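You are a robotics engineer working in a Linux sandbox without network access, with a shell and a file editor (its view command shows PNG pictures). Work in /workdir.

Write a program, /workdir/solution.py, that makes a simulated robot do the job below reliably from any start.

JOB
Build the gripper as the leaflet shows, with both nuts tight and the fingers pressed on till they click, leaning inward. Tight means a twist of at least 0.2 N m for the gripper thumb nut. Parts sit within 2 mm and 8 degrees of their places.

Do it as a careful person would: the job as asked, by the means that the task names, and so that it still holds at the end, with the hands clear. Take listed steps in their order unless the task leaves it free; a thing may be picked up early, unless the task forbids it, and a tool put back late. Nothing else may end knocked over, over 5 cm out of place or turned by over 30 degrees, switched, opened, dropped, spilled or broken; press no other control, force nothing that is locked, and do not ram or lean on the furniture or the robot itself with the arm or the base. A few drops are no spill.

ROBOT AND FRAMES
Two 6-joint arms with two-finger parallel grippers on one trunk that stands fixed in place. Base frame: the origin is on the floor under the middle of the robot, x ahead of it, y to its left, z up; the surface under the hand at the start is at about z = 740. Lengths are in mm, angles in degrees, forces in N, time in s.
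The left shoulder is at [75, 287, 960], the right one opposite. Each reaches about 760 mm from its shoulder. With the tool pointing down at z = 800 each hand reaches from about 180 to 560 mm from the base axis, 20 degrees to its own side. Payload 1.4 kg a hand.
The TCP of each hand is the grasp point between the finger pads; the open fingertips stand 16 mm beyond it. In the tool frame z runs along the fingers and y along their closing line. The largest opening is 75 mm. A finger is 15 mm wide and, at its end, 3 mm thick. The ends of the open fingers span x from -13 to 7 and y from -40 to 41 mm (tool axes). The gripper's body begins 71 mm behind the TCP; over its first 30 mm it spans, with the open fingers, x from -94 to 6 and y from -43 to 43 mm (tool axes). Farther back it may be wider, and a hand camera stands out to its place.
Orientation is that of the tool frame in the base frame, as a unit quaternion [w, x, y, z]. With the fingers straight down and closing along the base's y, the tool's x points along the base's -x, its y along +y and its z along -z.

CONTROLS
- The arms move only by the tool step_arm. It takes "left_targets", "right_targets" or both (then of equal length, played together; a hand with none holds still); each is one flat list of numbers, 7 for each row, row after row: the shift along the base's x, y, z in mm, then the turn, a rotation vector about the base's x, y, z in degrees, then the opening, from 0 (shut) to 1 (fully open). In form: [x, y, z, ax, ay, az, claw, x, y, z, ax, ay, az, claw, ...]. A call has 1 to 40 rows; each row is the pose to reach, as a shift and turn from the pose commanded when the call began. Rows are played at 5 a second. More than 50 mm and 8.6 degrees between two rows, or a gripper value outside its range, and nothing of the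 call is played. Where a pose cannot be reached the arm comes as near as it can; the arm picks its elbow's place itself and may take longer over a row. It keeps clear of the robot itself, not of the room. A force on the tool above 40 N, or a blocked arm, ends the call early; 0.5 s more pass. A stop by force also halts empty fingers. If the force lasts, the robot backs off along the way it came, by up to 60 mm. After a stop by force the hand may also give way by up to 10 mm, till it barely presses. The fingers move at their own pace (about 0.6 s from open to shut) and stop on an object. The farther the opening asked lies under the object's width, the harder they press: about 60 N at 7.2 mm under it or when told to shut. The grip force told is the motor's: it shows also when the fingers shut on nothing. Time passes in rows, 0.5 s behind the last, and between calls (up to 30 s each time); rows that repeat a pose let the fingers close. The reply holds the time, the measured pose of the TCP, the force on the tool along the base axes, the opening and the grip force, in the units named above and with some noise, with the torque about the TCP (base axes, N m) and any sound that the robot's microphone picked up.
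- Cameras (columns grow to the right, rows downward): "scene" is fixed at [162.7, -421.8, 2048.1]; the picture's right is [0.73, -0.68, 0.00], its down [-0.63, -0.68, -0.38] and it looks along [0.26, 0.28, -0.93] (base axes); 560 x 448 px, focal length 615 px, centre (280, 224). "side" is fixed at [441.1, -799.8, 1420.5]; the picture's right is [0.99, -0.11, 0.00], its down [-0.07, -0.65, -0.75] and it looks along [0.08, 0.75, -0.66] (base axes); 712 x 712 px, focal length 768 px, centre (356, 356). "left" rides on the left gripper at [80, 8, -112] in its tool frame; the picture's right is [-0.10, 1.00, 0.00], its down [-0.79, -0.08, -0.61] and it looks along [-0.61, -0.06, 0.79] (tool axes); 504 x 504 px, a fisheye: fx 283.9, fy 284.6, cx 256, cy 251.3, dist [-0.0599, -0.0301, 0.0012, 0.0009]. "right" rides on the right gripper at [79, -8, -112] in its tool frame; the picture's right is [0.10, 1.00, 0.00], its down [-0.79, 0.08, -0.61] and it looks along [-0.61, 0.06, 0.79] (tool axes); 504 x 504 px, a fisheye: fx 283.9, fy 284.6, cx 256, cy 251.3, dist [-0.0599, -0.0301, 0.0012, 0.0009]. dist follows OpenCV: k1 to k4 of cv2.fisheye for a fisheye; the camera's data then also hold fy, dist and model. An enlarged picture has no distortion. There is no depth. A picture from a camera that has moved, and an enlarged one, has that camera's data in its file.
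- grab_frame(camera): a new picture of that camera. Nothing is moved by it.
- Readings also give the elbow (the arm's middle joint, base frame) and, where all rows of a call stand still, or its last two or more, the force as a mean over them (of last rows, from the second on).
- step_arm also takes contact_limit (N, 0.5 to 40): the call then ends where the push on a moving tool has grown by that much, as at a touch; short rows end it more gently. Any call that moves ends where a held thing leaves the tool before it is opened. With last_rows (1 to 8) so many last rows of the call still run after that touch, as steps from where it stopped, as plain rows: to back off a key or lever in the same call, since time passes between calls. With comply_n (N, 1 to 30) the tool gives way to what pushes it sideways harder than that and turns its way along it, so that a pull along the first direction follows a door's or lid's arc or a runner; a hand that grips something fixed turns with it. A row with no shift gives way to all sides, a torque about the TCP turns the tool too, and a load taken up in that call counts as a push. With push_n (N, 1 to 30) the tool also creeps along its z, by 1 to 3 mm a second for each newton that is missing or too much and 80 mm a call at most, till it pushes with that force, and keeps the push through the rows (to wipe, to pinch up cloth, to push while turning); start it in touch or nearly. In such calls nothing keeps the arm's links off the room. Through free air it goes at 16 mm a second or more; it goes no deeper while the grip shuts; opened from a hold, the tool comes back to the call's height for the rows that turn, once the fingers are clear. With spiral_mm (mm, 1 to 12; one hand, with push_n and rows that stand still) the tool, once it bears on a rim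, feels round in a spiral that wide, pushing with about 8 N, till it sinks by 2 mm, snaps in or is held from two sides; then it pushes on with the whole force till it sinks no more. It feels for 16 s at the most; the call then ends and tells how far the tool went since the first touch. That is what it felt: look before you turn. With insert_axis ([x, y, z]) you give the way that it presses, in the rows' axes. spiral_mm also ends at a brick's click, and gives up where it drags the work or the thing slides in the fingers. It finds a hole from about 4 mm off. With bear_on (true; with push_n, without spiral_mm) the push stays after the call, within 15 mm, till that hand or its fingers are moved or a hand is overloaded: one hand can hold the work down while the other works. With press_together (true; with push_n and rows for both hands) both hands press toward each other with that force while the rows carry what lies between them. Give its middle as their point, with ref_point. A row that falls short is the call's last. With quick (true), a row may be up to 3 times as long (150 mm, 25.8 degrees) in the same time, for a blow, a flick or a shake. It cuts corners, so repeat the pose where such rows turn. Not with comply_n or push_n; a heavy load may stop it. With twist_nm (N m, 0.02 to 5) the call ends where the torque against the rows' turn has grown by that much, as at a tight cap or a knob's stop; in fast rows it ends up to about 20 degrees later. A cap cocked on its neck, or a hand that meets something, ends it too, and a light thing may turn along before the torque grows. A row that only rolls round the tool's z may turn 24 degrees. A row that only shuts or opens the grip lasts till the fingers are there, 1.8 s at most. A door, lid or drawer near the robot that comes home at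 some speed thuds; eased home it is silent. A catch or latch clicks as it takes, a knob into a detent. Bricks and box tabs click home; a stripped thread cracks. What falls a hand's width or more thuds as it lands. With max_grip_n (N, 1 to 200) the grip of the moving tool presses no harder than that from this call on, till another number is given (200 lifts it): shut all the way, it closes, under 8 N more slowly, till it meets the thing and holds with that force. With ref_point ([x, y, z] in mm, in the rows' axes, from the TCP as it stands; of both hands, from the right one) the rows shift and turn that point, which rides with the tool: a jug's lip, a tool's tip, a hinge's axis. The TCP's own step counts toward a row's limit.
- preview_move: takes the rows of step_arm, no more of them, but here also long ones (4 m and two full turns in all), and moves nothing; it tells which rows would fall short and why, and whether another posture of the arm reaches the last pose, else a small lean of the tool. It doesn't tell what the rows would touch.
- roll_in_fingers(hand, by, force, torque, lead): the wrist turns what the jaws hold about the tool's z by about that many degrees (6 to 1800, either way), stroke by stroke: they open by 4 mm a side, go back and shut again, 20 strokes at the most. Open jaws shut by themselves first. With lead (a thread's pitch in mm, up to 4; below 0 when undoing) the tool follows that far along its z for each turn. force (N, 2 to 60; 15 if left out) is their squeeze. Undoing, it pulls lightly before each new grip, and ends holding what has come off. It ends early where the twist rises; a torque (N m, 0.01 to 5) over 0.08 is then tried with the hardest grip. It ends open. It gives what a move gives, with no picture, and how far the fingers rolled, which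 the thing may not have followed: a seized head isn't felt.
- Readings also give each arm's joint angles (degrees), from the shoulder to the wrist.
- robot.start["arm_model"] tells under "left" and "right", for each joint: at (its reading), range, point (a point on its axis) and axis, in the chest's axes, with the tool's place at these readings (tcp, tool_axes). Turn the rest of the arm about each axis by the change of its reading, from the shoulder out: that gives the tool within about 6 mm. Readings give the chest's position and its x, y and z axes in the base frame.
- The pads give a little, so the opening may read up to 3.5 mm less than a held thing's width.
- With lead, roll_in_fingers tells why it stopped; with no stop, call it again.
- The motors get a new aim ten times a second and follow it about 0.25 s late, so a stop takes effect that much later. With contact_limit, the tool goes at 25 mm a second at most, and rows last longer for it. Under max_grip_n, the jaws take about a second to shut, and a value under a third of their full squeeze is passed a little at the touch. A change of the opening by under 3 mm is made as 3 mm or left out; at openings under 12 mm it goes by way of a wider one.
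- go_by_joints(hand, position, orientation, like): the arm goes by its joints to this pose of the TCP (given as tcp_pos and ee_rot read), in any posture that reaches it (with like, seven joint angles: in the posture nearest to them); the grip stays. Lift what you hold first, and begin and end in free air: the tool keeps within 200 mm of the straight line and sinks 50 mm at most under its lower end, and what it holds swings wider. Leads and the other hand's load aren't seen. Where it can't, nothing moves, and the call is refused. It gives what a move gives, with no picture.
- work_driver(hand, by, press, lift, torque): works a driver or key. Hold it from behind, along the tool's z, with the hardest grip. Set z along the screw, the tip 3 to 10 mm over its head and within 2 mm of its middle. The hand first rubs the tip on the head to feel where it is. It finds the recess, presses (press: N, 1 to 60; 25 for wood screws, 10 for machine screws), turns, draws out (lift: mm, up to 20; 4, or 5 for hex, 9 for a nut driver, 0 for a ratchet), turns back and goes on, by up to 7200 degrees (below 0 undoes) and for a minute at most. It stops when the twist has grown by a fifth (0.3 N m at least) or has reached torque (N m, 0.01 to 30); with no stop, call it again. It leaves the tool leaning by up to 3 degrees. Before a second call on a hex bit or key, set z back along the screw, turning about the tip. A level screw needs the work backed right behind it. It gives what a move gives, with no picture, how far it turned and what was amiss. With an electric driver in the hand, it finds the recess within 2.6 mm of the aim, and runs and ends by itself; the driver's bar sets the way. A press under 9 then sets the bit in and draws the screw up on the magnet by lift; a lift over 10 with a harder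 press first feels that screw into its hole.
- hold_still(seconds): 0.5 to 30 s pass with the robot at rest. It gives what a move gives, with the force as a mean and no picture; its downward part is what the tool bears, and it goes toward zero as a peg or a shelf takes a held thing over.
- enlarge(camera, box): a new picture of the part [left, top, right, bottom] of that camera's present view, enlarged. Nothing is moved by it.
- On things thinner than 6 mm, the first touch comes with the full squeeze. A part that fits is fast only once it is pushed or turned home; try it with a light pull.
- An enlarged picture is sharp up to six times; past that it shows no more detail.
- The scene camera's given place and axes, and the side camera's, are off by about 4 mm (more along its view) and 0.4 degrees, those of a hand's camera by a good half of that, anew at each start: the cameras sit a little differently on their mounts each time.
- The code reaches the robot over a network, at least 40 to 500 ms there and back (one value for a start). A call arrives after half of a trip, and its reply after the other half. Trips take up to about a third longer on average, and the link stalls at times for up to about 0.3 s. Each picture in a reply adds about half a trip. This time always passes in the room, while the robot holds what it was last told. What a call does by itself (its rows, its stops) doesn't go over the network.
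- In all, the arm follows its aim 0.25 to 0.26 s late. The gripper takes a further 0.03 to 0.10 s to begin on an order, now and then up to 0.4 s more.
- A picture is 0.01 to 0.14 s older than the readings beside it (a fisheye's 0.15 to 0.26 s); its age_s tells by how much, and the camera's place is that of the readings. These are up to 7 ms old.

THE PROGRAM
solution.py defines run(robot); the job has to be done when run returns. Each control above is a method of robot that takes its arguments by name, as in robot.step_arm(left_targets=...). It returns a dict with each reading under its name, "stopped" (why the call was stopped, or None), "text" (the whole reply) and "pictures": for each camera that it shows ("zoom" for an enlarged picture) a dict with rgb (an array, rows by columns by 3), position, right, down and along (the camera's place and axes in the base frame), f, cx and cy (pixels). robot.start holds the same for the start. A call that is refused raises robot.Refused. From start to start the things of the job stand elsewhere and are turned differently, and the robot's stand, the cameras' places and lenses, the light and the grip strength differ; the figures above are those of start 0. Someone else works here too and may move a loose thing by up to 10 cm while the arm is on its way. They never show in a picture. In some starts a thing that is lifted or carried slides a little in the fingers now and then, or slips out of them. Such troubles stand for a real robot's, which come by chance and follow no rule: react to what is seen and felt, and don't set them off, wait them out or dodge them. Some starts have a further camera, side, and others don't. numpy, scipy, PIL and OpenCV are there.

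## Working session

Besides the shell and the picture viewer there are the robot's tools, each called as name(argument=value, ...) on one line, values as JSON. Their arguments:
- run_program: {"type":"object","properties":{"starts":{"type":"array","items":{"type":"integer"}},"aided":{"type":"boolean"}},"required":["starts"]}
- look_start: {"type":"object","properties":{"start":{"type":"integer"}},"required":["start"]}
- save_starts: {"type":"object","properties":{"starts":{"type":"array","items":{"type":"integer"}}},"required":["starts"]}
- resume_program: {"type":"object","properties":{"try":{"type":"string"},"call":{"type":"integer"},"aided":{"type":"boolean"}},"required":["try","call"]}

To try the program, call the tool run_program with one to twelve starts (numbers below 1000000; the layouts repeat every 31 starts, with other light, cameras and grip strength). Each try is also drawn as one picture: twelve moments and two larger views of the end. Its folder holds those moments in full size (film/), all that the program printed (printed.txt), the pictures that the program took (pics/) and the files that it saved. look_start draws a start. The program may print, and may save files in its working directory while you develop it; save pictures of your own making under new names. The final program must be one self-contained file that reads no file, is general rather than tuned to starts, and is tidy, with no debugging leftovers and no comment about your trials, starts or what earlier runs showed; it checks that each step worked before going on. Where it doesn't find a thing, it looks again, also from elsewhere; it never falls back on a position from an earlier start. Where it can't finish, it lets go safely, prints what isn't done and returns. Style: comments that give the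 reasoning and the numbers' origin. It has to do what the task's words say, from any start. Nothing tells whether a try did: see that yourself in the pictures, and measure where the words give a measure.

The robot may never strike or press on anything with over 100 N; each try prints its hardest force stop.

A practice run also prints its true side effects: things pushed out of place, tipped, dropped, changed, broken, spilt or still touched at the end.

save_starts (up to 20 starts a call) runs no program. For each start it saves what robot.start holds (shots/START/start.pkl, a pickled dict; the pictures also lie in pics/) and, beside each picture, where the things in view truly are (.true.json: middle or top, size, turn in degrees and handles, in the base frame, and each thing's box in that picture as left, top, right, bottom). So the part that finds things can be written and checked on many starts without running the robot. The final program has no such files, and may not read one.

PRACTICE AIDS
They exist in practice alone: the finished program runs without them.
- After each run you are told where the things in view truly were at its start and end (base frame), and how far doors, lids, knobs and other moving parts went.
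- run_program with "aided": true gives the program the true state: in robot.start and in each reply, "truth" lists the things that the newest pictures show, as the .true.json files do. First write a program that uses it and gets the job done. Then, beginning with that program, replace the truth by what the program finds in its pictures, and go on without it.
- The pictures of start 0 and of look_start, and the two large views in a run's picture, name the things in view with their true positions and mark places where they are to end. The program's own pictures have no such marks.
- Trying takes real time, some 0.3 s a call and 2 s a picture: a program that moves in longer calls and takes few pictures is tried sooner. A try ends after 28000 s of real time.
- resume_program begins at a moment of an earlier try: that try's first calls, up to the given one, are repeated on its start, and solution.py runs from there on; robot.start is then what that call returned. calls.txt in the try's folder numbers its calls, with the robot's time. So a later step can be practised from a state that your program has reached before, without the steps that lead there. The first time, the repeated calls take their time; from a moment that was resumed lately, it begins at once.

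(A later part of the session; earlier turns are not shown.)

run_program(starts=[6201,6202,6203,6205,6206,6207])

```text
start 6201: the program ran to its end; ended at 1103 s after 866 calls; force stops 0; side effects: none; picture: runs/044_start6201/film.png
truly, at the start (base frame, mm): gripper body middle [468.0, -120.0, 784.0], turned -74.0 degrees; servo motor middle [545.0, 80.0, 770.0], turned -90.0 degrees; guide frame middle [618.0, 145.0, 752.0], turned -90.0 degrees; brass pinion middle [546.0, 130.0, 749.0], turned -90.0 degrees; slotted cover middle [622.0, -345.0, 755.0], turned -90.0 degrees; brass spacer middle [545.0, 225.0, 750.0], turned -90.0 degrees; toothed slider middle [479.0, 166.0, 759.0], turned -90.0 degrees; rubber fingertip middle [540.0, -240.0, 757.0], turned -174.0 degrees; brass spacer middle [477.0, 225.0, 750.0], turned -90.0 degrees; toothed slider middle [479.0, 78.0, 759.0], turned -90.0 degrees; rubber fingertip middle [477.0, -350.0, 757.0], turned -90.0 degrees; gripper thumb nut middle [522.0, -401.0, 751.0], turned 162.0 degrees; gripper finger middle [521.0, -312.0, 754.0], turned -90.0 degrees; gripper thumb nut middle [566.0, -410.0, 751.0], turned -100.0 degrees; gripper finger middle [453.0, -290.0, 754.0], turned 167.0 degrees; gripper drive tray middle [550.0, 145.0, 746.0], turned -90.0 degrees
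truly, at the end (base frame, mm): gripper body middle [312.0, 5.0, 784.0], turned 89.0 degrees; servo motor middle [312.0, -5.0, 782.0], turned 89.0 degrees; guide frame middle [312.0, 5.0, 801.0], turned -91.0 degrees; brass pinion middle [312.0, 5.0, 803.0], turned 27.0 degrees; slotted cover middle [639.0, -347.0, 755.0], turned -98.0 degrees; brass spacer middle [311.0, -61.0, 786.0], turned 52.0 degrees; toothed slider middle [305.0, 8.0, 814.0], turned 89.0 degrees; rubber fingertip middle [540.0, -240.0, 757.0], turned -174.0 degrees; brass spacer middle [312.0, 71.0, 786.0], turned 171.0 degrees; toothed slider middle [319.0, 2.0, 814.0], turned -92.0 degrees; rubber fingertip middle [477.0, -350.0, 757.0], turned -90.0 degrees; gripper thumb nut middle [522.0, -401.0, 751.0], turned 162.0 degrees; gripper finger middle [485.0, -311.0, 754.0], turned -96.0 degrees; gripper thumb nut middle [566.0, -410.0, 751.0], turned -100.0 degrees; gripper finger middle [452.0, -289.0, 754.0], turned 165.0 degrees; gripper drive tray middle [550.0, 145.0, 746.0], turned -90.0 degrees
the jaws shut to 0.0 mm on the cover
  (the right arm was stopped: stopped in row 12 (right hand): the arm was blocked; the commanded pose is now the measured one)
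neither hand can take the cover
neither hand can take the cover
neither hand can take the cover
neither hand can take the cover
neither hand can take the cover
Not done: cover 1, nut 1, nut 2, finger 1, finger 2, tip 1, tip 2, centring the sliders

start 6202: the program ran to its end; ended at 3047 s after 1936 calls; force stops 0; side effects: none; picture: runs/044_start6202/film.png
truly, at the start (base frame, mm): gripper body middle [491.0, -91.0, 784.0], turned -16.0 degrees; servo motor middle [545.0, 130.0, 770.0], turned -90.0 degrees; guide frame middle [618.0, 195.0, 752.0], turned -90.0 degrees; brass pinion middle [545.0, 193.0, 749.0], turned -90.0 degrees; slotted cover middle [622.0, -295.0, 755.0], turned -90.0 degrees; brass spacer middle [545.0, 275.0, 750.0], turned -90.0 degrees; toothed slider middle [479.0, 216.0, 759.0], turned -90.0 degrees; rubber fingertip middle [557.0, -276.0, 757.0], turned 92.0 degrees; brass spacer middle [477.0, 275.0, 750.0], turned -90.0 degrees; toothed slider middle [479.0, 128.0, 759.0], turned -90.0 degrees; rubber fingertip middle [510.0, -297.0, 757.0], turned 167.0 degrees; gripper thumb nut middle [545.0, -370.0, 751.0], turned -90.0 degrees; gripper finger middle [468.0, -244.0, 754.0], turned -11.0 degrees; gripper thumb nut middle [500.0, -352.0, 751.0], turned -178.0 degrees; gripper finger middle [510.0, -242.0, 754.0], turned 84.0 degrees; gripper finger tray middle [550.0, -295.0, 746.0], turned -90.0 degrees
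truly, at the end (base frame, mm): gripper body middle [323.0, -8.0, 784.0], turned 63.0 degrees; servo motor middle [318.0, -17.0, 782.0], turned 63.0 degrees; guide frame middle [323.0, -8.0, 801.0], turned -117.0 degrees; brass pinion middle [323.0, -9.0, 803.0], turned 177.0 degrees; slotted cover middle [323.0, -8.0, 812.0], turned 63.0 degrees; brass spacer middle [353.0, 50.0, 786.0], turned 93.0 degrees; toothed slider middle [318.0, -2.0, 814.0], turned 63.0 degrees; rubber fingertip middle [315.0, -24.0, 865.0], turned 62.0 degrees; brass spacer middle [293.0, -67.0, 786.0], turned 132.0 degrees; toothed slider middle [327.0, -15.0, 814.0], turned -117.0 degrees; rubber fingertip middle [330.0, 7.0, 865.0], turned -118.0 degrees; gripper thumb nut middle [353.0, 51.0, 822.0], turned -69.0 degrees; gripper finger middle [312.0, -29.0, 844.0], turned -117.0 degrees; gripper thumb nut middle [293.0, -67.0, 822.0], turned -77.0 degrees; gripper finger middle [333.0, 12.0, 844.0], turned 62.0 degrees; gripper drive tray middle [550.0, 195.0, 746.0], turned -90.0 degrees
the finger isn't where it was
The gripper is built.

start 6203: the program ran to its end; ended at 2632 s after 1743 calls; force stops 0; side effects: none; picture: runs/044_start6203/film.png
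truly, at the start (base frame, mm): gripper body middle [478.0, -120.0, 784.0], turned 19.0 degrees; servo motor middle [553.0, 89.0, 770.0], turned -89.0 degrees; guide frame middle [625.0, 154.0, 752.0], turned -89.0 degrees; brass pinion middle [564.0, 178.0, 749.0], turned -2.0 degrees; slotted cover middle [633.0, -339.0, 755.0], turned -86.0 degrees; brass spacer middle [551.0, 234.0, 750.0], turned -89.0 degrees; toothed slider middle [509.0, 161.0, 759.0], turned -87.0 degrees; rubber fingertip middle [516.0, -380.0, 757.0], turned -151.0 degrees; brass spacer middle [483.0, 233.0, 750.0], turned -89.0 degrees; toothed slider middle [499.0, 95.0, 759.0], turned 4.0 degrees; rubber fingertip middle [494.0, -295.0, 757.0], turned -172.0 degrees; gripper thumb nut middle [561.0, -419.0, 751.0], turned -86.0 degrees; gripper finger middle [525.0, -268.0, 754.0], turned -46.0 degrees; gripper thumb nut middle [494.0, -424.0, 751.0], turned -86.0 degrees; gripper finger middle [456.0, -269.0, 754.0], turned -19.0 degrees; gripper drive tray middle [557.0, 154.0, 746.0], turned -89.0 degrees
truly, at the end (base frame, mm): gripper body middle [325.0, -2.0, 784.0], turned 87.0 degrees; servo motor middle [324.0, -12.0, 782.0], turned 87.0 degrees; guide frame middle [325.0, -1.0, 801.0], turned -93.0 degrees; brass pinion middle [325.0, -2.0, 803.0], turned -96.0 degrees; slotted cover middle [325.0, -1.0, 812.0], turned -93.0 degrees; brass spacer middle [322.0, -68.0, 786.0], turned -180.0 degrees; toothed slider middle [318.0, 3.0, 814.0], turned 87.0 degrees; rubber fingertip middle [326.0, 16.0, 865.0], turned -94.0 degrees; brass spacer middle [329.0, 64.0, 786.0], turned -167.0 degrees; toothed slider middle [332.0, -8.0, 814.0], turned -93.0 degrees; rubber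 fingertip middle [325.0, -21.0, 865.0], turned -93.0 degrees; gripper thumb nut middle [322.0, -68.0, 822.0], turned 145.0 degrees; gripper finger middle [326.0, 22.0, 844.0], turned 86.0 degrees; gripper thumb nut middle [328.0, 64.0, 822.0], turned 33.0 degrees; gripper finger middle [324.0, -27.0, 844.0], turned -93.0 degrees; gripper drive tray middle [557.0, 154.0, 746.0], turned -89.0 degrees
The gripper is built.

start 6205: the program ran to its end; ended at 1696 s after 1617 calls; force stops 0; side effects: none; picture: runs/044_start6205/film.png
truly, at the start (base frame, mm): gripper body middle [552.0, 4.0, 784.0], turned -121.0 degrees; servo motor middle [545.0, 180.0, 770.0], turned -90.0 degrees; guide frame middle [618.0, 245.0, 752.0], turned -90.0 degrees; brass pinion middle [545.0, 243.0, 749.0], turned -90.0 degrees; slotted cover middle [629.0, -239.0, 755.0], turned -89.0 degrees; brass spacer middle [545.0, 325.0, 750.0], turned -90.0 degrees; toothed slider middle [479.0, 266.0, 759.0], turned -90.0 degrees; rubber fingertip middle [555.0, -212.0, 757.0], turned 167.0 degrees; brass spacer middle [477.0, 325.0, 750.0], turned -90.0 degrees; toothed slider middle [479.0, 178.0, 759.0], turned -90.0 degrees; rubber fingertip middle [488.0, -208.0, 757.0], turned 160.0 degrees; gripper thumb nut middle [552.0, -314.0, 751.0], turned -89.0 degrees; gripper finger middle [547.0, -145.0, 754.0], turned -110.0 degrees; gripper thumb nut middle [504.0, -331.0, 751.0], turned -127.0 degrees; gripper finger middle [483.0, -173.0, 772.0], turned -89.0 degrees; gripper finger tray middle [557.0, -239.0, 746.0], turned -89.0 degrees
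truly, at the end (base frame, mm): gripper body middle [311.0, -1.0, 784.0], turned -101.0 degrees; servo motor middle [313.0, 9.0, 782.0], turned -101.0 degrees; guide frame middle [311.0, -1.0, 801.0], turned -101.0 degrees; brass pinion middle [311.0, -1.0, 803.0], turned -173.0 degrees; slotted cover middle [311.0, -1.0, 812.0], turned 79.0 degrees; brass spacer middle [323.0, 64.0, 786.0], turned 130.0 degrees; toothed slider middle [318.0, -7.0, 814.0], turned -101.0 degrees; rubber fingertip middle [315.0, 17.0, 865.0], turned -102.0 degrees; brass spacer middle [298.0, -65.0, 786.0], turned -81.0 degrees; toothed slider middle [306.0, 5.0, 814.0], turned 79.0 degrees; rubber fingertip middle [308.0, -19.0, 865.0], turned -101.0 degrees; gripper thumb nut middle [298.0, -66.0, 822.0], turned -50.0 degrees; gripper finger middle [316.0, 23.0, 844.0], turned 78.0 degrees; gripper thumb nut middle [323.0, 64.0, 822.0], turned -45.0 degrees; gripper finger middle [307.0, -25.0, 844.0], turned -101.0 degrees; gripper drive tray middle [550.0, 245.0, 746.0], turned -90.0 degrees
The gripper is built.

start 6206: the program ran to its end; ended at 2178 s after 1671 calls; force stops 0; side effects: none; picture: runs/044_start6206/film.png
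truly, at the start (base frame, mm): gripper body middle [524.0, -119.0, 784.0], turned 163.0 degrees; servo motor middle [545.0, 80.0, 770.0], turned -90.0 degrees; guide frame middle [618.0, 145.0, 752.0], turned -90.0 degrees; brass pinion middle [547.0, 154.0, 749.0], turned 77.0 degrees; slotted cover middle [622.0, -345.0, 755.0], turned -90.0 degrees; brass spacer middle [545.0, 225.0, 750.0], turned -90.0 degrees; toothed slider middle [479.0, 166.0, 759.0], turned -90.0 degrees; rubber fingertip middle [506.0, -379.0, 757.0], turned -112.0 degrees; brass spacer middle [477.0, 225.0, 750.0], turned -90.0 degrees; toothed slider middle [462.0, 75.0, 759.0], turned -43.0 degrees; rubber fingertip middle [519.0, -252.0, 757.0], turned -130.0 degrees; gripper thumb nut middle [545.0, -420.0, 751.0], turned -90.0 degrees; gripper finger middle [549.0, -310.0, 754.0], turned 56.0 degrees; gripper thumb nut middle [477.0, -420.0, 751.0], turned -90.0 degrees; gripper finger middle [477.0, -277.0, 772.0], turned -90.0 degrees; gripper drive tray middle [550.0, 145.0, 746.0], turned -90.0 degrees
truly, at the end (base frame, mm): gripper body middle [312.0, -7.0, 784.0], turned -92.0 degrees; servo motor middle [313.0, 3.0, 782.0], turned -92.0 degrees; guide frame middle [312.0, -6.0, 801.0], turned -92.0 degrees; brass pinion middle [312.0, -7.0, 803.0], turned -29.0 degrees; slotted cover middle [313.0, -6.0, 812.0], turned 88.0 degrees; brass spacer middle [315.0, 59.0, 786.0], turned 118.0 degrees; toothed slider middle [306.0, -2.0, 814.0], turned 87.0 degrees; rubber fingertip middle [312.0, -26.0, 865.0], turned -93.0 degrees; brass spacer middle [310.0, -72.0, 786.0], turned 84.0 degrees; toothed slider middle [319.0, -12.0, 814.0], turned -92.0 degrees; rubber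 fingertip middle [314.0, 11.0, 865.0], turned -93.0 degrees; gripper thumb nut middle [310.0, -72.0, 822.0], turned -48.0 degrees; gripper finger middle [314.0, 17.0, 844.0], turned 87.0 degrees; gripper thumb nut middle [315.0, 59.0, 822.0], turned 47.0 degrees; gripper finger middle [311.0, -31.0, 844.0], turned -92.0 degrees; gripper drive tray middle [550.0, 145.0, 746.0], turned -90.0 degrees
The gripper is built.

start 6207: the program ran to its end; ended at 2053 s after 1713 calls; force stops 0; side effects: none; picture: runs/044_start6207/film.png
truly, at the start (base frame, mm): gripper body middle [466.0, 34.0, 784.0], turned 23.0 degrees; servo motor middle [545.0, 230.0, 770.0], turned -90.0 degrees; guide frame middle [618.0, 295.0, 752.0], turned -90.0 degrees; brass pinion middle [526.0, 289.0, 749.0], turned 172.0 degrees; slotted cover middle [622.0, -195.0, 755.0], turned -90.0 degrees; brass spacer middle [545.0, 375.0, 750.0], turned -90.0 degrees; toothed slider middle [479.0, 316.0, 759.0], turned -90.0 degrees; rubber fingertip middle [510.0, -215.0, 757.0], turned -145.0 degrees; brass spacer middle [477.0, 375.0, 750.0], turned -90.0 degrees; toothed slider middle [482.0, 207.0, 759.0], turned 12.0 degrees; rubber fingertip middle [640.0, -93.0, 757.0], turned -25.0 degrees; gripper thumb nut middle [557.0, -188.0, 751.0], turned 102.0 degrees; gripper finger middle [551.0, -235.0, 754.0], turned -16.0 degrees; gripper thumb nut middle [504.0, -121.0, 751.0], turned -149.0 degrees; gripper finger middle [492.0, -164.0, 754.0], turned -2.0 degrees; gripper drive tray middle [550.0, 295.0, 746.0], turned -90.0 degrees
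truly, at the end (base frame, mm): gripper body middle [322.0, 2.0, 784.0], turned -95.0 degrees; servo motor middle [323.0, 13.0, 782.0], turned -95.0 degrees; guide frame middle [323.0, 3.0, 801.0], turned -95.0 degrees; brass pinion middle [323.0, 3.0, 803.0], turned 130.0 degrees; slotted cover middle [323.0, 2.0, 812.0], turned 85.0 degrees; brass spacer middle [328.0, 68.0, 786.0], turned 171.0 degrees; toothed slider middle [316.0, 7.0, 814.0], turned 86.0 degrees; rubber fingertip middle [321.0, -15.0, 865.0], turned -94.0 degrees; brass spacer middle [316.0, -63.0, 786.0], turned 9.0 degrees; toothed slider middle [329.0, -2.0, 814.0], turned -94.0 degrees; rubber fingertip middle [325.0, 20.0, 865.0], turned -94.0 degrees; gripper thumb nut middle [328.0, 68.0, 822.0], turned -54.0 degrees; gripper finger middle [321.0, -21.0, 844.0], turned -94.0 degrees; gripper thumb nut middle [316.0, -63.0, 822.0], turned -121.0 degrees; gripper finger middle [325.0, 26.0, 844.0], turned 86.0 degrees; gripper finger tray middle [550.0, -195.0, 746.0], turned -90.0 degrees
The gripper is built.
```

View /workdir/runs/044_start6201/film.png

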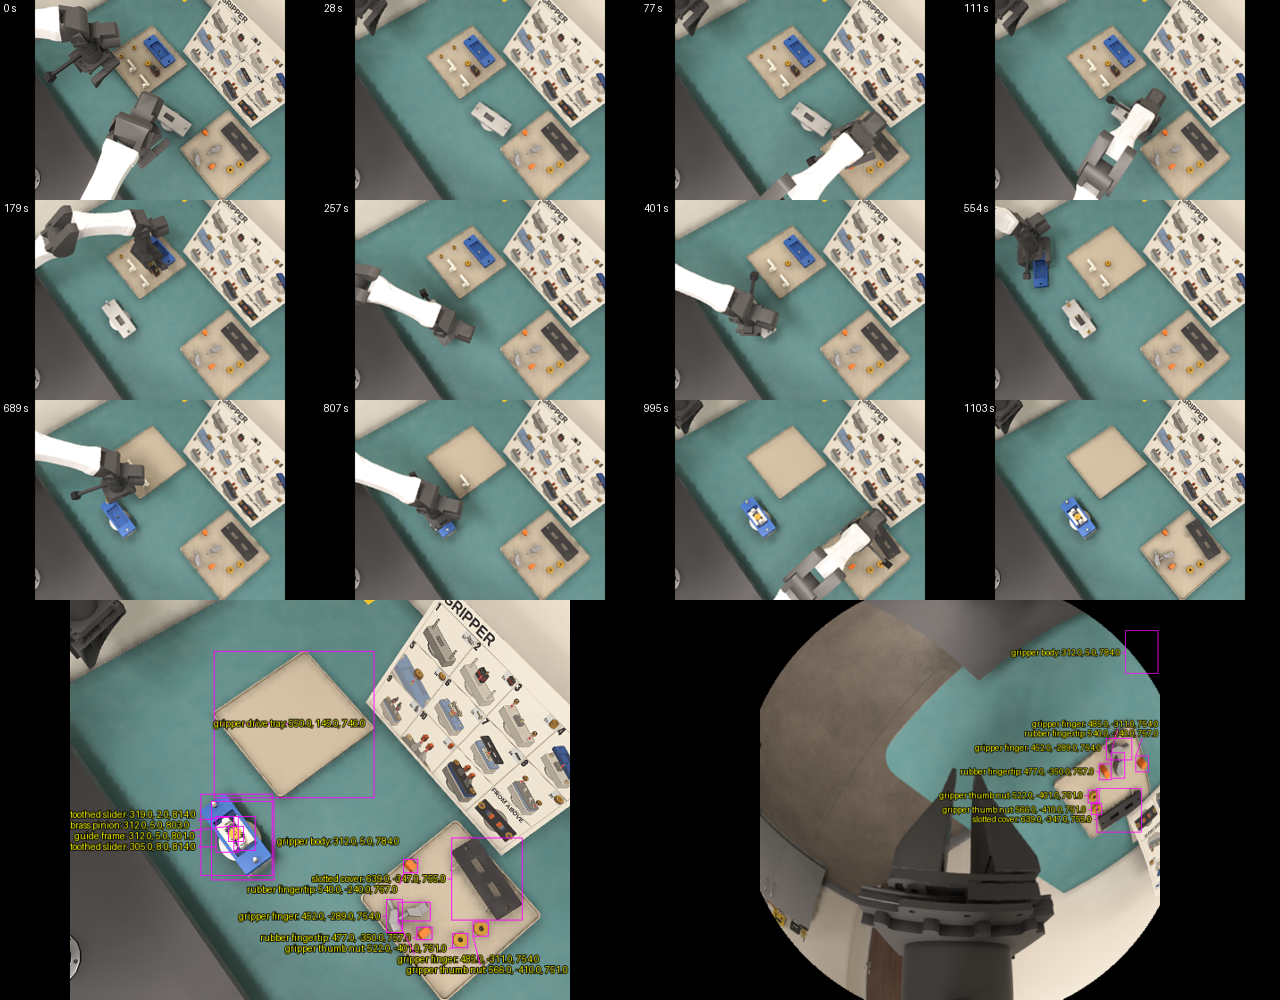

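```bash
cd /workdir && ls runs/044_start6201 && ls runs/044_start6201/pics | tail -60 | tr '\n' ' ' && tail -110 runs/044_start6201/calls.txt | cut -c1-220
```

```text
calls.txt
film
film.png
pics
printed.txt
solution.py
895_zoom.json 895_zoom.png 896_zoom.json 896_zoom.png 897_zoom.json 897_zoom.png 898_zoom.json 898_zoom.png 899_zoom.json 899_zoom.png 900_zoom.json 900_zoom.png 901_zoom.json 901_zoom.png 902_zoom.json 902_zoom.png 903_zoom.json 903_zoom.png 904_zoom.json 904_zoom.png 905_zoom.json 905_zoom.png 906_zoom.json 906_zoom.png 907_zoom.json 907_zoom.png 908_zoom.json 908_zoom.png 909_zoom.json 909_zoom.png 910_zoom.json 910_zoom.png 911_zoom.json 911_zoom.png 912_zoom.json 912_zoom.png 913_zoom.json 913_zoom.png 914_zoom.json 914_zoom.png 915_zoom.json 915_zoom.png 916_zoom.json 916_zoom.png 917_zoom.json 917_zoom.png 918_zoom.json 918_zoom.png 919_zoom.json 919_zoom.png 920_zoom.json 920_zoom.png 921_zoom.json 921_zoom.png 922_zoom.json 922_zoom.png 923_zoom.json 923_zoom.png 924_zoom.json 924_zoom.png 757 1014.0 s enlarge
758 1014.5 s enlarge
759 1015.1 s enlarge
760 1015.6 s enlarge
761 1016.1 s enlarge
762 1016.7 s enlarge
763 1017.2 s enlarge
764 1017.8 s enlarge
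765 1018.3 s enlarge
766 1018.8 s enlarge
767 1019.3 s enlarge
768 1021.2 s enlarge
769 1022.1 s enlarge
770 1023.4 s enlarge
771 1026.1 s enlarge
772 1031.0 s enlarge
773 1031.6 s enlarge
774 1032.3 s enlarge
775 1033.0 s enlarge
776 1033.5 s enlarge
777 1034.2 s enlarge
778 1034.8 s enlarge
779 1035.3 s enlarge
780 1035.9 s enlarge
781 1036.5 s enlarge
782 1037.1 s enlarge
783 1037.6 s enlarge
784 1038.1 s enlarge
785 1038.6 s enlarge
786 1039.2 s enlarge
787 1039.7 s enlarge
788 1040.2 s enlarge
789 1040.7 s enlarge
790 1042.6 s enlarge
791 1045.8 s enlarge
792 1046.4 s enlarge
793 1047.1 s enlarge
794 1047.8 s enlarge
795 1048.4 s enlarge
796 1049.0 s enlarge
797 1049.6 s enlarge
798 1050.1 s enlarge
799 1050.8 s enlarge
800 1051.5 s enlarge
801 1052.0 s enlarge
802 1052.5 s enlarge
803 1053.1 s enlarge
804 1053.6 s enlarge
805 1054.2 s enlarge
806 1054.7 s enlarge
807 1055.2 s enlarge
808 1055.7 s enlarge
809 1057.5 s enlarge
810 1060.4 s enlarge
811 1061.0 s enlarge
812 1061.6 s enlarge
813 1062.3 s enlarge
814 1062.9 s enlarge
815 1063.4 s enlarge
816 1064.0 s enlarge
817 1064.6 s enlarge
818 1065.2 s enlarge
819 1065.8 s enlarge
820 1066.3 s enlarge
821 1066.8 s enlarge
822 1067.3 s enlarge
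823 1067.9 s enlarge
824 1068.4 s enlarge
825 1069.0 s enlarge
826 1069.5 s enlarge
827 1070.1 s enlarge
828 1072.0 s enlarge
829 1075.6 s enlarge
830 1076.2 s enlarge
831 1076.8 s enlarge
832 1077.5 s enlarge
833 1078.1 s enlarge
834 1078.7 s enlarge
835 1079.2 s enlarge
836 1079.8 s enlarge
837 1080.5 s enlarge
838 1081.0 s enlarge
839 1081.6 s enlarge
840 1082.1 s enlarge
841 1082.7 s enlarge
842 1083.2 s enlarge
843 1083.8 s enlarge
844 1084.3 s enlarge
845 1084.8 s enlarge
846 1085.4 s enlarge
847 1087.2 s enlarge
848 1090.8 s enlarge
849 1091.4 s enlarge
850 1092.0 s enlarge
851 1092.7 s enlarge
852 1093.3 s enlarge
853 1093.9 s enlarge
854 1094.5 s enlarge
855 1095.1 s enlarge
856 1095.7 s enlarge
857 1096.3 s enlarge
858 1096.8 s enlarge
859 1097.3 s enlarge
860 1097.9 s enlarge
861 1098.4 s enlarge
862 1098.9 s enlarge
863 1099.4 s enlarge
864 1099.9 s enlarge
865 1100.5 s enlarge
866 1102.3 s enlarge
```

```bash
cd /workdir && sed -n 715,757p runs/044_start6201/calls.txt | cut -c1-220; ls runs/044_start6201/film; ls runs/044_start6201/pics | grep png | sed -n 760,830p | tr '\n' ' '; cat picmap.py | head -40
```

```text
715 948.2 s step_arm
716 949.5 s step_arm
717 950.8 s hold_still
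718 951.2 s enlarge
719 952.2 s enlarge
720 962.3 s step_arm
721 968.8 s step_arm
722 970.2 s hold_still
723 970.5 s enlarge
724 971.9 s step_arm
725 972.9 s step_arm
726 974.0 s step_arm
727 975.1 s step_arm
728 976.4 s hold_still
729 976.8 s enlarge
730 978.3 s step_arm
731 979.4 s step_arm
732 980.5 s step_arm
733 981.6 s step_arm
734 982.7 s step_arm
735 983.7 s step_arm
736 984.9 s step_arm
737 986.0 s step_arm
738 987.0 s step_arm
739 988.1 s step_arm
740 989.4 s step_arm
741 990.7 s step_arm
742 993.1 s step_arm
743 994.6 s step_arm
744 995.7 s step_arm
745 996.8 s step_arm
746 997.8 s step_arm
747 1001.6 s step_arm
748 1002.8 s go_by_joints
749 1009.3 s step_arm
750 1009.6 s enlarge
751 1010.3 s enlarge
752 1010.9 s enlarge
753 1011.6 s enlarge
754 1012.2 s enlarge
755 1012.8 s enlarge
756 1013.3 s enlarge
757 1014.0 s enlarge
00_0s.png
01_28s.png
02_77s.png
03_111s.png
04_179s.png
05_257s.png
06_401s.png
07_554s.png
08_689s.png
09_807s.png
10_995s.png
11_1103s.png
import glob,os,json,cv2,numpy as np
def files(run):
    calls=[int(l.split()[0]) for l in open('/workdir/runs/%s/calls.txt'%run) if l.split()[-1] in('enlarge','grab_frame')]
    fs=sorted((f for f in glob.glob('/workdir/runs/%s/pics/*.png'%run) if not os.path.basename(f).startswith('000_')),key=lambda f:int(os.path.basename(f).split('_')[0]))
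    if len(calls)!=len(fs): print('picmap',len(calls),len(fs))
    return dict(zip(calls,fs))
def data(f):
    d=json.load(open(f[:-4]+'.json')); d['rgb']=cv2.cvtColor(cv2.imread(f),cv2.COLOR_BGR2RGB); return d
```

```bash
cd /workdir && cat src/j_plan.py src/h_grasp.py
```

```text
from i_scene import *
# ---------------------------------------------------------------------------------------------
# Planning: which hand takes a part how, and where it is put down on the way if it has to be
# regripped, turned over or passed to the other hand
# ---------------------------------------------------------------------------------------------
TRANSFER_COST = 12.0      # in the units of Arm.strain
# Places on the mat between the robot and the trays, the handiest first.
SPOTS = [(450, 0)] + [(x, side * y) for x, y in ((340, 190), (310, 280), (345, 350), (295, 200), (300, 390))
                      for side in (1, -1)]
HAND_CORNERS = np.vstack([apply(place, shape.corners) for shape, place in hand_shapes(np.eye(4), 0)])
ON_JAW = np.arange(len(HAND_CORNERS)) < len(HAND_CORNERS) - len(PALM.corners) - len(CAMERA_ARM.corners)
HAND_BULK = np.array([*product((-94, -43, 8), (-50, 0, 50), (-62, -105)), *product((-26, 6), (-25, 25), [-20]),
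                      *product((-94, -10), (-34, 34), (-150, -200)), *product((45, 104), (-24, 24), (-102, -137))])


def lowest(tools, openings):
    """The height of the hand's lowest corner, and of its lowest corner behind the jaws' ends."""
    up = tools[..., 2, :3]
    heights = up @ HAND_CORNERS.T - np.abs(up[..., 1:2]) * np.asarray(openings)[..., None] / 2 * ON_JAW
    heights = heights + tools[..., 2, 3:]
    return heights.min(-1), heights[..., HAND_CORNERS[:, 2] < -40].min(-1)


def grazes(scene, thing, tools):
    """A quick test for many tool poses: whether the hand's bulk comes near the boxes round the
    other things, which are entered in a map of heights with cells of 10 mm."""
    heights, origin = np.zeros((100, 160)), np.array([0, -800])
    for other in scene.things:
        if other is not thing and other.parent is not thing:
            corners = apply(other.pose, other.shape.corners)
            (x0, y0), (x1, y1) = (np.clip((p[:2] - origin) // 10, 0, 160).astype(int)
                                  for p in (corners.min(0) - 15, corners.max(0) + 25))
            heights[x0:x1, y0:y1] = np.maximum(heights[x0:x1, y0:y1], corners[:, 2].max() + 15)
    x, y, z = np.moveaxis(tools[..., :3, :3] @ HAND_BULK.T + tools[..., :3, 3:], -2, 0)
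    cells = [np.clip((p - first) // 10, 0, count - 1).astype(int)
             for p, first, count in zip((x, y), origin, heights.shape)]
    return (z < heights[cells[0], cells[1]]).any(-1)


def tilt_of(tools):
    return np.degrees(np.arccos(np.clip(-tools[..., 2, 2], -1, 1)))


def way_out(tool):
    """Up, as nearly as the jaws can go without rubbing on what lies between them."""
    return unit(Z - tool[:3, 1] * tool[2, 1])


def posture_costs(arm, tools, widths, floor, rise, most_tilt=62):
    """What it costs to grip at these tool poses and to rise from there; inf where it can't be done."""
    costs = np.full(tools.shape[:-2], np.inf)
    ends, backs = lowest(tools, np.minimum(widths + 8, MOST_OPENING))
    tilts = tilt_of(tools)
    fine = (ends > floor + 0.9) & (backs > floor + 5) & (tilts < most_tilt + 0.5)
    raised = tools[fine]
    raised[:, 2, 3] += rise
    offsets = arm.offsets
    costs[fine] = (np.maximum(arm.strain(tools[fine], offsets), arm.strain(raised, offsets))
                   + tilts[fine] / 15 + np.maximum(floor + 2.2 - ends[fine], 0)
                   + np.maximum(floor + 12 - backs[fine], 0) / 3)
    return costs


def best_opening(tool, width, obstacles):
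    """The opening that leaves the most room to both the part and its neighbours, and that room."""
    room, margin = -np.inf, None
    for trial in np.minimum((8, 5.5, 3.5, 2.5), (MOST_OPENING - width) / 2):
        if min(trial, 6) > room:
            left = min(trial, clearance(hand_shapes(tool, width + 2 * trial), obstacles, 6))
            # Nothing else may get between the jaws, such as the rim of a tray.
            closing = [jaw for off in np.arange(0.7, trial, 2) for jaw in hand_shapes(tool, width + 2 * off)[:2]]
            if left > 0 and clearance(closing, obstacles, 0.1) < 0:
                left = 0
            room, margin = max((room, margin), (left, trial), key=lambda pair: pair[0])
    return width + 2 * margin, room


def crowding(tool, width, obstacles):
    room = best_opening(tool, width, obstacles)[1]
    return np.inf if room < 0.8 else 1.5 * max(4.5 - room, 0) + 4 * max(2 - room, 0)


class Transfer:
    """One pick and place. alike is the turn that makes the thing's pose the one meant here; goal
    is the number of the goal that is reached, or None if the thing is only laid down, at place."""

    def __init__(self, thing, arm, alike, grasp, width, pinch, goal, place, cost):
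        self.thing, self.arm, self.alike, self.grasp, self.width = thing, arm, alike, grasp, width
        self.pinch, self.axis = pinch
        self.goal, self.place, self.cost = goal, place, cost


def free_spots(scene, thing):
    room = Shape([cylinder(0, 0, 2 * max(thing.shape.radius, 45) + 20, 0, 60)], pitch=10)
    others = scene.obstacles(thing, *scene.children(thing))
    return [p for p in SPOTS if clearance([(room, level(*p, MAT_Z))], others, 1) > 0][:7]


def mat_costs(scene, thing, places):
    """For each arm, place on the mat and grasp: the costs of taking the part from there and of
    laying it there, and from how high it is then let go."""
    kind = thing.kind
    grasps, widths, *_ = kind.grasps
    tools = places[:, None] @ grasps
    taking = np.array([posture_costs(arm, tools, widths, MAT_Z, 30) for arm in scene.arms])
    # Where the jaws reach under the part, it is let go up to 5 mm over the mat.
    ends, backs = lowest(tools, np.minimum(widths + 8, MOST_OPENING))
    drops = np.clip(np.maximum(MAT_Z + 2.2 - ends, MAT_Z + 6 - backs), 0, 5)
    tools[..., 2, 3] += drops
    laying = np.array([posture_costs(arm, tools, widths, MAT_Z, 30) for arm in scene.arms]) + drops
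    # A round part on its side might roll away.
    laying += 15 * kind.is_round * (np.abs(places[:, 2, 2:3]) < 0.9)
    is_barred = np.isfinite(np.minimum(taking, laying)).any(0)
    is_barred[is_barred] = grazes(scene, thing, tools[is_barred])
    taking[:, is_barred] = laying[:, is_barred] = np.inf
    return taking, laying, drops


def waypoints(scene, thing, finishing):
    """For each arm and grasp: the least cost of going on by way of a free spot on the mat, and the
    pose in which the part is then let go. finishing is the cost of going straight to the goal."""
    grasps, _, costs, _, _, beside = thing.kind.grasps
    rests = thing.kind.rests[:1 if scene.children(thing) else None]
    places = np.array([level(*spot, MAT_Z, yaw) @ rest
                       for spot in free_spots(scene, thing) for rest in rests for yaw in range(0, 360, 15)])
    # All places at once would take a gigabyte.
    batches = [mat_costs(scene, thing, batch) for batch in np.split(places, len(places) // 12)]
    taking, laying, drops = (np.concatenate(column, -2) for column in zip(*batches))
    # A part that is let go 10 or 20 degrees off its rest drops onto it. The hand can lean only
    # some 40 degrees near the mat, so some can't be turned over otherwise.
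    choices = np.c_[np.arange(len(grasps)), beside]
    onward = np.full(finishing.shape, np.inf)
    for _ in range(3):
        rest_of_way = (taking + (costs + np.minimum(finishing, onward))[:, None]).min((0, 2))
        total = laying + rest_of_way[:, None] + TRANSFER_COST
        tipped = total.min(1)[:, choices] + [0, 8, 8, 25, 25]
        onward = tipped.min(2)
    used = choices[np.arange(len(grasps)), tipped.argmin(2)]
    where = np.take_along_axis(total.argmin(1), used, 1)
    tools = places[where] @ grasps[used]
    tools[..., 2, 3] += drops[where, used]
    return onward, tools @ np.linalg.inv(grasps)


def plan(scene, thing, goals, rise):
    """The first transfer of the cheapest way to one of the goals, which are entered from rise mm
    above. None if there is no way."""
    kind, arms = thing.kind, scene.arms
    grasps, widths, costs, pinches, firm, _ = kind.grasps
    picks, puts = (thing.pose @ kind.alike)[:, None] @ grasps, np.array(goals)[:, None] @ grasps
    floor = scene.floor(apply(thing.pose, thing.shape.middle))
    picking = np.array([posture_costs(arm, picks, widths, floor, 25) for arm in arms]) + costs
    putting = np.array([posture_costs(arm, puts, widths, MAT_Z, rise + 15, kind.tilt) for arm in arms])
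    putting += np.where(firm, tilt_of(puts) / 8, np.inf)
    known = {}

    def checked(costs_of_arms, tools, which, grasp):
        """Adds the cost of nearness to other things, which takes time, and so only when asked."""
        key = (id(tools), which, grasp)
        if key in known:
            return True
        others = scene.obstacles(thing, *(scene.children(thing) if tools is puts else []))
        known[key] = crowding(tools[which, grasp], widths[grasp], others)
        costs_of_arms[:, which, grasp] += known[key]
        return False

    def cheapest(onward):
        while True:
            total = picking.min(1) + np.minimum(putting.min(1), onward)
            arm, grasp = np.unravel_index(total.argmin(), total.shape)
            if not np.isfinite(total[arm, grasp]):
                return None
            source, goal = picking[arm, :, grasp].argmin(), putting[arm, :, grasp].argmin()
            if putting[arm, goal, grasp] > onward[arm, grasp]:
                goal = None
            if checked(picking, picks, source, grasp) and (goal is None or checked(putting, puts, goal, grasp)):
                return total[arm, grasp], arm, source, grasp, goal

    best, places = cheapest(np.full((2, len(grasps)), np.inf)), None
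    if (best is None or best[0] > TRANSFER_COST + 4) and free_spots(scene, thing):
        for arm, goal, grasp in np.argwhere(putting < putting.min() + 8)[:400]:
            checked(putting, puts, goal, grasp)
        onward, places = waypoints(scene, thing, putting.min(1))
        best = cheapest(onward)
    if best is None:
        return None
    cost, arm, source, grasp, goal = best
    return Transfer(thing, arms[arm], kind.alike[source], grasps[grasp], widths[grasp], pinches[grasp], goal,
                    places[arm, grasp] if goal is None else goals[goal], cost)


def within_reach(arm, tool):
    """The pose, drawn toward the shoulder as far as the elbow needs."""
    for _ in range(30):
        if arm.chain.inverse(tool)[1] - max(arm.offsets[2], 0) > 17:
            break
        tool = shifted(tool, 5 * unit((arm.chain.shoulder - tool[:3, 3]) * [1, 1, 0]))
    return tool


def travel(scene, arm, tool, opening=None, pace=1.0):
    """From free air to free air: up no higher than needed, so that a part that slips falls gently,
    over by the joints, and down."""
    held = scene.children(arm)
    load = [part for thing in held for part in scene.shapes_of(thing, thing.local)]
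    obstacles = scene.obstacles(*held, *(part for thing in held for part in scene.children(thing)))
    tops = [apply(place, shape.corners)[:, 2].max() for shape, place in obstacles]
    width = max(arm.width, opening or 0)

    def room(at, enough):
        shapes = hand_shapes(at, width) + [(shape, at @ place) for shape, place in load]
        low = min(apply(place, shape.corners)[:, 2].min() for shape, place in shapes)
        near = [obstacle for obstacle, top in zip(obstacles, tops) if top > low - enough]
        return min(low - MAT_Z - TRAY_FLOOR, clearance(shapes, near, enough))

    if arm.is_adrift:
        arm.renew_aim()
    start, least, best = arm.pose, 15.0, None
    lower, upper = sorted((start[2, 3], tool[2, 3]))
    for height in (lower, *(upper + 20 * np.arange(10))):
        ends = [within_reach(arm, shifted(p, Z * max(height - p[2, 3], 0))) for p in (start, tool)]
        first, last = (arm.joints_for(p) for p in ends)
        count = int(max(norm(gap(*ends)[:3]) / 12, np.abs(last - first).max() / 5)) + 2
        # At speed the tool strays some 8 mm from its path, and a held part may tip by as much; near
        # the ends it is slow and may have less room.
        lack = 0.0
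        for share in sorted(np.linspace(0, 1, count + 1)[1:-1], key=lambda s: abs(s - 0.5)):
            need = min(24 if held else 16, 7 + 3 * count * min(share, 1 - share))
            lack = max(lack, need - room(arm.links(first + (last - first) * share)[-1], need))
            if lack > least:
                break
        else:
            least, best = max(lack - 1, 0), (first, last, count)
        if lack == 0:
            break
    if best is None:
        raise Trouble(f"there is no free way for the {arm.hand} hand")
    note("way", least)
    first, last, count = best
    goal = arm.joints_for(tool)
    easing = [first + (last - first) * s for s in (0.5 / count, 1 - 0.5 / count)]
    # A heavy load hangs some 25 mm under the aim, so the aim keeps its lead.
    lead = (arm.aim - arm.q) * (arm.load > 0)
    arm.play(lead + [first, first, *easing, last, last, (last + goal) / 2, goal], opening, pace, rest=1)


from g_arm import *
# ---------------------------------------------------------------------------------------------
# How each part can be held, how it can lie, and which of its poses look and fit alike
# ---------------------------------------------------------------------------------------------
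MAT_Z = 740.0
LEANS = (0, 4, -4, 7, -7, 10, -10)


def turns(count, flip=False):
    about_z = [level(0, 0, 0, 360 * k / count) for k in range(count)]
    return about_z + [p @ pose(Z * flip, rot(X * 180)) for p in about_z if flip]


class Kind:
    """A kind of part. Each hold is (point between two faces, closing axis, width, depths that the
    jaws' ends may reach beyond that point, leans of the closing axis, cost). force is the grip in N,
    tilt the most that the tool may be off the upright when the part is built in. The lesser holds
    are off its middle or weak, and only serve to move it."""

    def __init__(self, name, alike, weight_at, force, tilt, holds, lesser=(), mass=0.0):
        self.name, self.shape, self.alike, self.mass = name, SHAPES[name], np.array(alike), mass
        self.weight_at, self.force, self.tilt = np.array(weight_at, float), force, tilt
        self.holds, self.firm = holds + list(lesser), len(holds)
        self.is_round = len(alike) >= 16
        self._grasps = self._rests = None

    @property
    def grasps(self):
        """Tool poses in the part's frame, with their widths, costs, pinched points, firmness, and
        for each the grasps that come 10 and 20 degrees further round (itself where there is none)."""
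        if self._grasps is None:
            found, numbers = [], {}
            for hold, (point, axis, width, depths, leans, cost) in enumerate(self.holds):
                first = -Z if abs(axis @ Z) < 0.5 else X
                for side, depth, lean, step in product((1, -1), depths, leans, range(36)):
                    along = rot(axis * 10 * step) @ first
                    turn = np.c_[np.cross(side * axis, along), side * axis, along]
                    straight = pose(point - turn @ [PAD_X, 0, JAW_END - depth], turn)
                    # With a lean, the higher jaw still has to reach that depth.
                    deeper = width / 2 * abs(np.tan(np.radians(lean)))
                    tool = turned(straight, turn[:, 0] * lean, np.array(point, float))
                    tool = shifted(tool, tool[:3, 2] * deeper)
                    if clearance(hand_shapes(straight, width + 7), [(self.shape, np.eye(4))], 2) >= 1.5:
                        numbers[hold, side, depth, lean, step] = len(found)
                        found.append((tool, width, cost + abs(lean) / 2 + depths.index(depth),
                                      (point, axis), hold < self.firm))
            beside = [[numbers.get((*key[:4], (key[4] + by) % 36), number) for by in (-1, 1, -2, 2)]
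                      for key, number in numbers.items()]
            self._grasps = [np.array(column, float) for column in zip(*found)] + [np.array(beside)]
        return self._grasps

    @property
    def rests(self):
        """The poses in which it lies still on z = 0, with its weight over the origin; upright first."""
        if self._rests is None:
            corners, self._rests = self.shape.corners, []
            downs = [-Z, Z] + ([X] if self.is_round else list(Solid(corners).normals))
            for down in downs:
                lie = Rotation.align_vectors([-Z], [down])[0].as_matrix()
                points = (corners - self.weight_at) @ lie.T
                foot = points[points[:, 2] < points[:, 2].min() + 0.05, :2]
                rolls = self.is_round and down is X
                if not rolls and (np.linalg.matrix_rank(foot - foot[0], 0.1) < 2
                                  or ConvexHull(foot).equations[:, 2].max() > 0.12 * points[:, 2].min()):
                    continue
                known = [(rest @ self.alike)[:, 2, :3] for rest in self._rests]
                if not any((ups @ lie[2]).max() > 0.999 for ups in known):
                    self._rests.append(pose(-lie @ self.weight_at - Z * points[:, 2].min(), lie))
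        return self._rests


BETWEEN_TEETH = rot(Z * 11.25) @ Y
KINDS = {kind.name: kind for kind in (
    Kind("body", turns(1), (0, 0, 22), 60, 35,
         [((0, 0, 26), Y, 58, (9, 5), LEANS, 0)], mass=0.85),
    Kind("servo", turns(1), (0, 0, 18), 30, 20,
         [((0, 0, 31), Y, 20, (3.5,), (0,), 0), ((0, 0, 31), X, 40, (3.5,), (0,), 3)],
         [((0, 0, 19), Y, 20, (5,), (0,), 2), ((0, 0, 19), X, 40, (5,), (0,), 3)]),
    Kind("spacer", turns(24, 12), (0, 0, 6), 25, 20,
         [((0, 0, 6), Y, 16, (3.5, 2), (0,), 0)],
         [((0, 0, 8), Y, 16, (2,), (0,), 3), ((0, 0, 6), Z, 12, (5,), (0,), 6)]),
    Kind("frame", turns(2), (0, 0, 7), 40, 20,
         [((0, 0, 10), Y, 58, (6, 2), LEANS, 0)],
         [((0, y, 13), Y, 6.6, (4.5,), LEANS, 2) for y in (-25.7, 25.7)]),
    Kind("pinion", turns(16, 10), (0, 0, 5), 25, 20,
         [((0, 0, 5), BETWEEN_TEETH, 26.5, (2.5, 1), (0,), 0)]),
    Kind("slider", turns(1), (-13, 10, 8), 30, 20,
         [((0, 0, 25), Y, 12, (4.5,), (0,), 0), ((0, 0, 25), X, 10.8, (4.5,), (0,), 0)],
         [((0, 7, 5), Y, 30, (2.5,), (0,), 4), ((-22, 18, 5), Z, 10, (2,), (0,), 4)]),
    Kind("cover", turns(2), (0, 0, 2.9), 40, 10,
         [((0, 0, 2.9), Y, 58, (1.6,), LEANS[:3], 0)],
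         [((0, 0, 2.9), Y, 58, (1.6,), LEANS[3:], 0)]
         + [((x, y, 2.9), Y, 21.5, (4, 1.6), LEANS, 2) for x in (-26.8, 26.8) for y in (-18.25, 18.25)]),
    Kind("nut", turns(24), (0, 0, 8), 30, 1,
         [((0, 0, 9), Y, 25.3, (4.5,), (0,), 0)], [((0, 0, 9), Y, 25.3, (1.5,), (0,), 3)]),
    Kind("finger", turns(1), (-3, 0, 22), 50, 20,
         [((-5, 0, 28), Y, 20, (8,), (0,), 0)],
         [((-8, 0, 47), X, 6, (8, 4.5), (0,), 1), ((0, 0, 10), X, 18, (5,), (0,), 3),
          ((-5, 0, 28), Y, 20, (4,), (0,), 2), ((-8, 0, 50), Y, 14, (0.5,), (0,), 4),
          ((-7, 0, 28.5), Z, 57, (4, 1), (0,), 8)]),
    Kind("tip", turns(2), (0, 0, 14), 40, 20,
         [((0, 0, 16), Y, 21, (8, 4), (0,), 0), ((0, 0, 16), X, 13, (8, 4), (0,), 3)],
         [((0, 0, z), axis, width, (2,), (0,), 3) for z in (7, 19) for axis, width in ((Y, 21), (X, 13))]
         + [((0, 0, 13), Z, 26, (3,), (0,), 6)]),
)}
```

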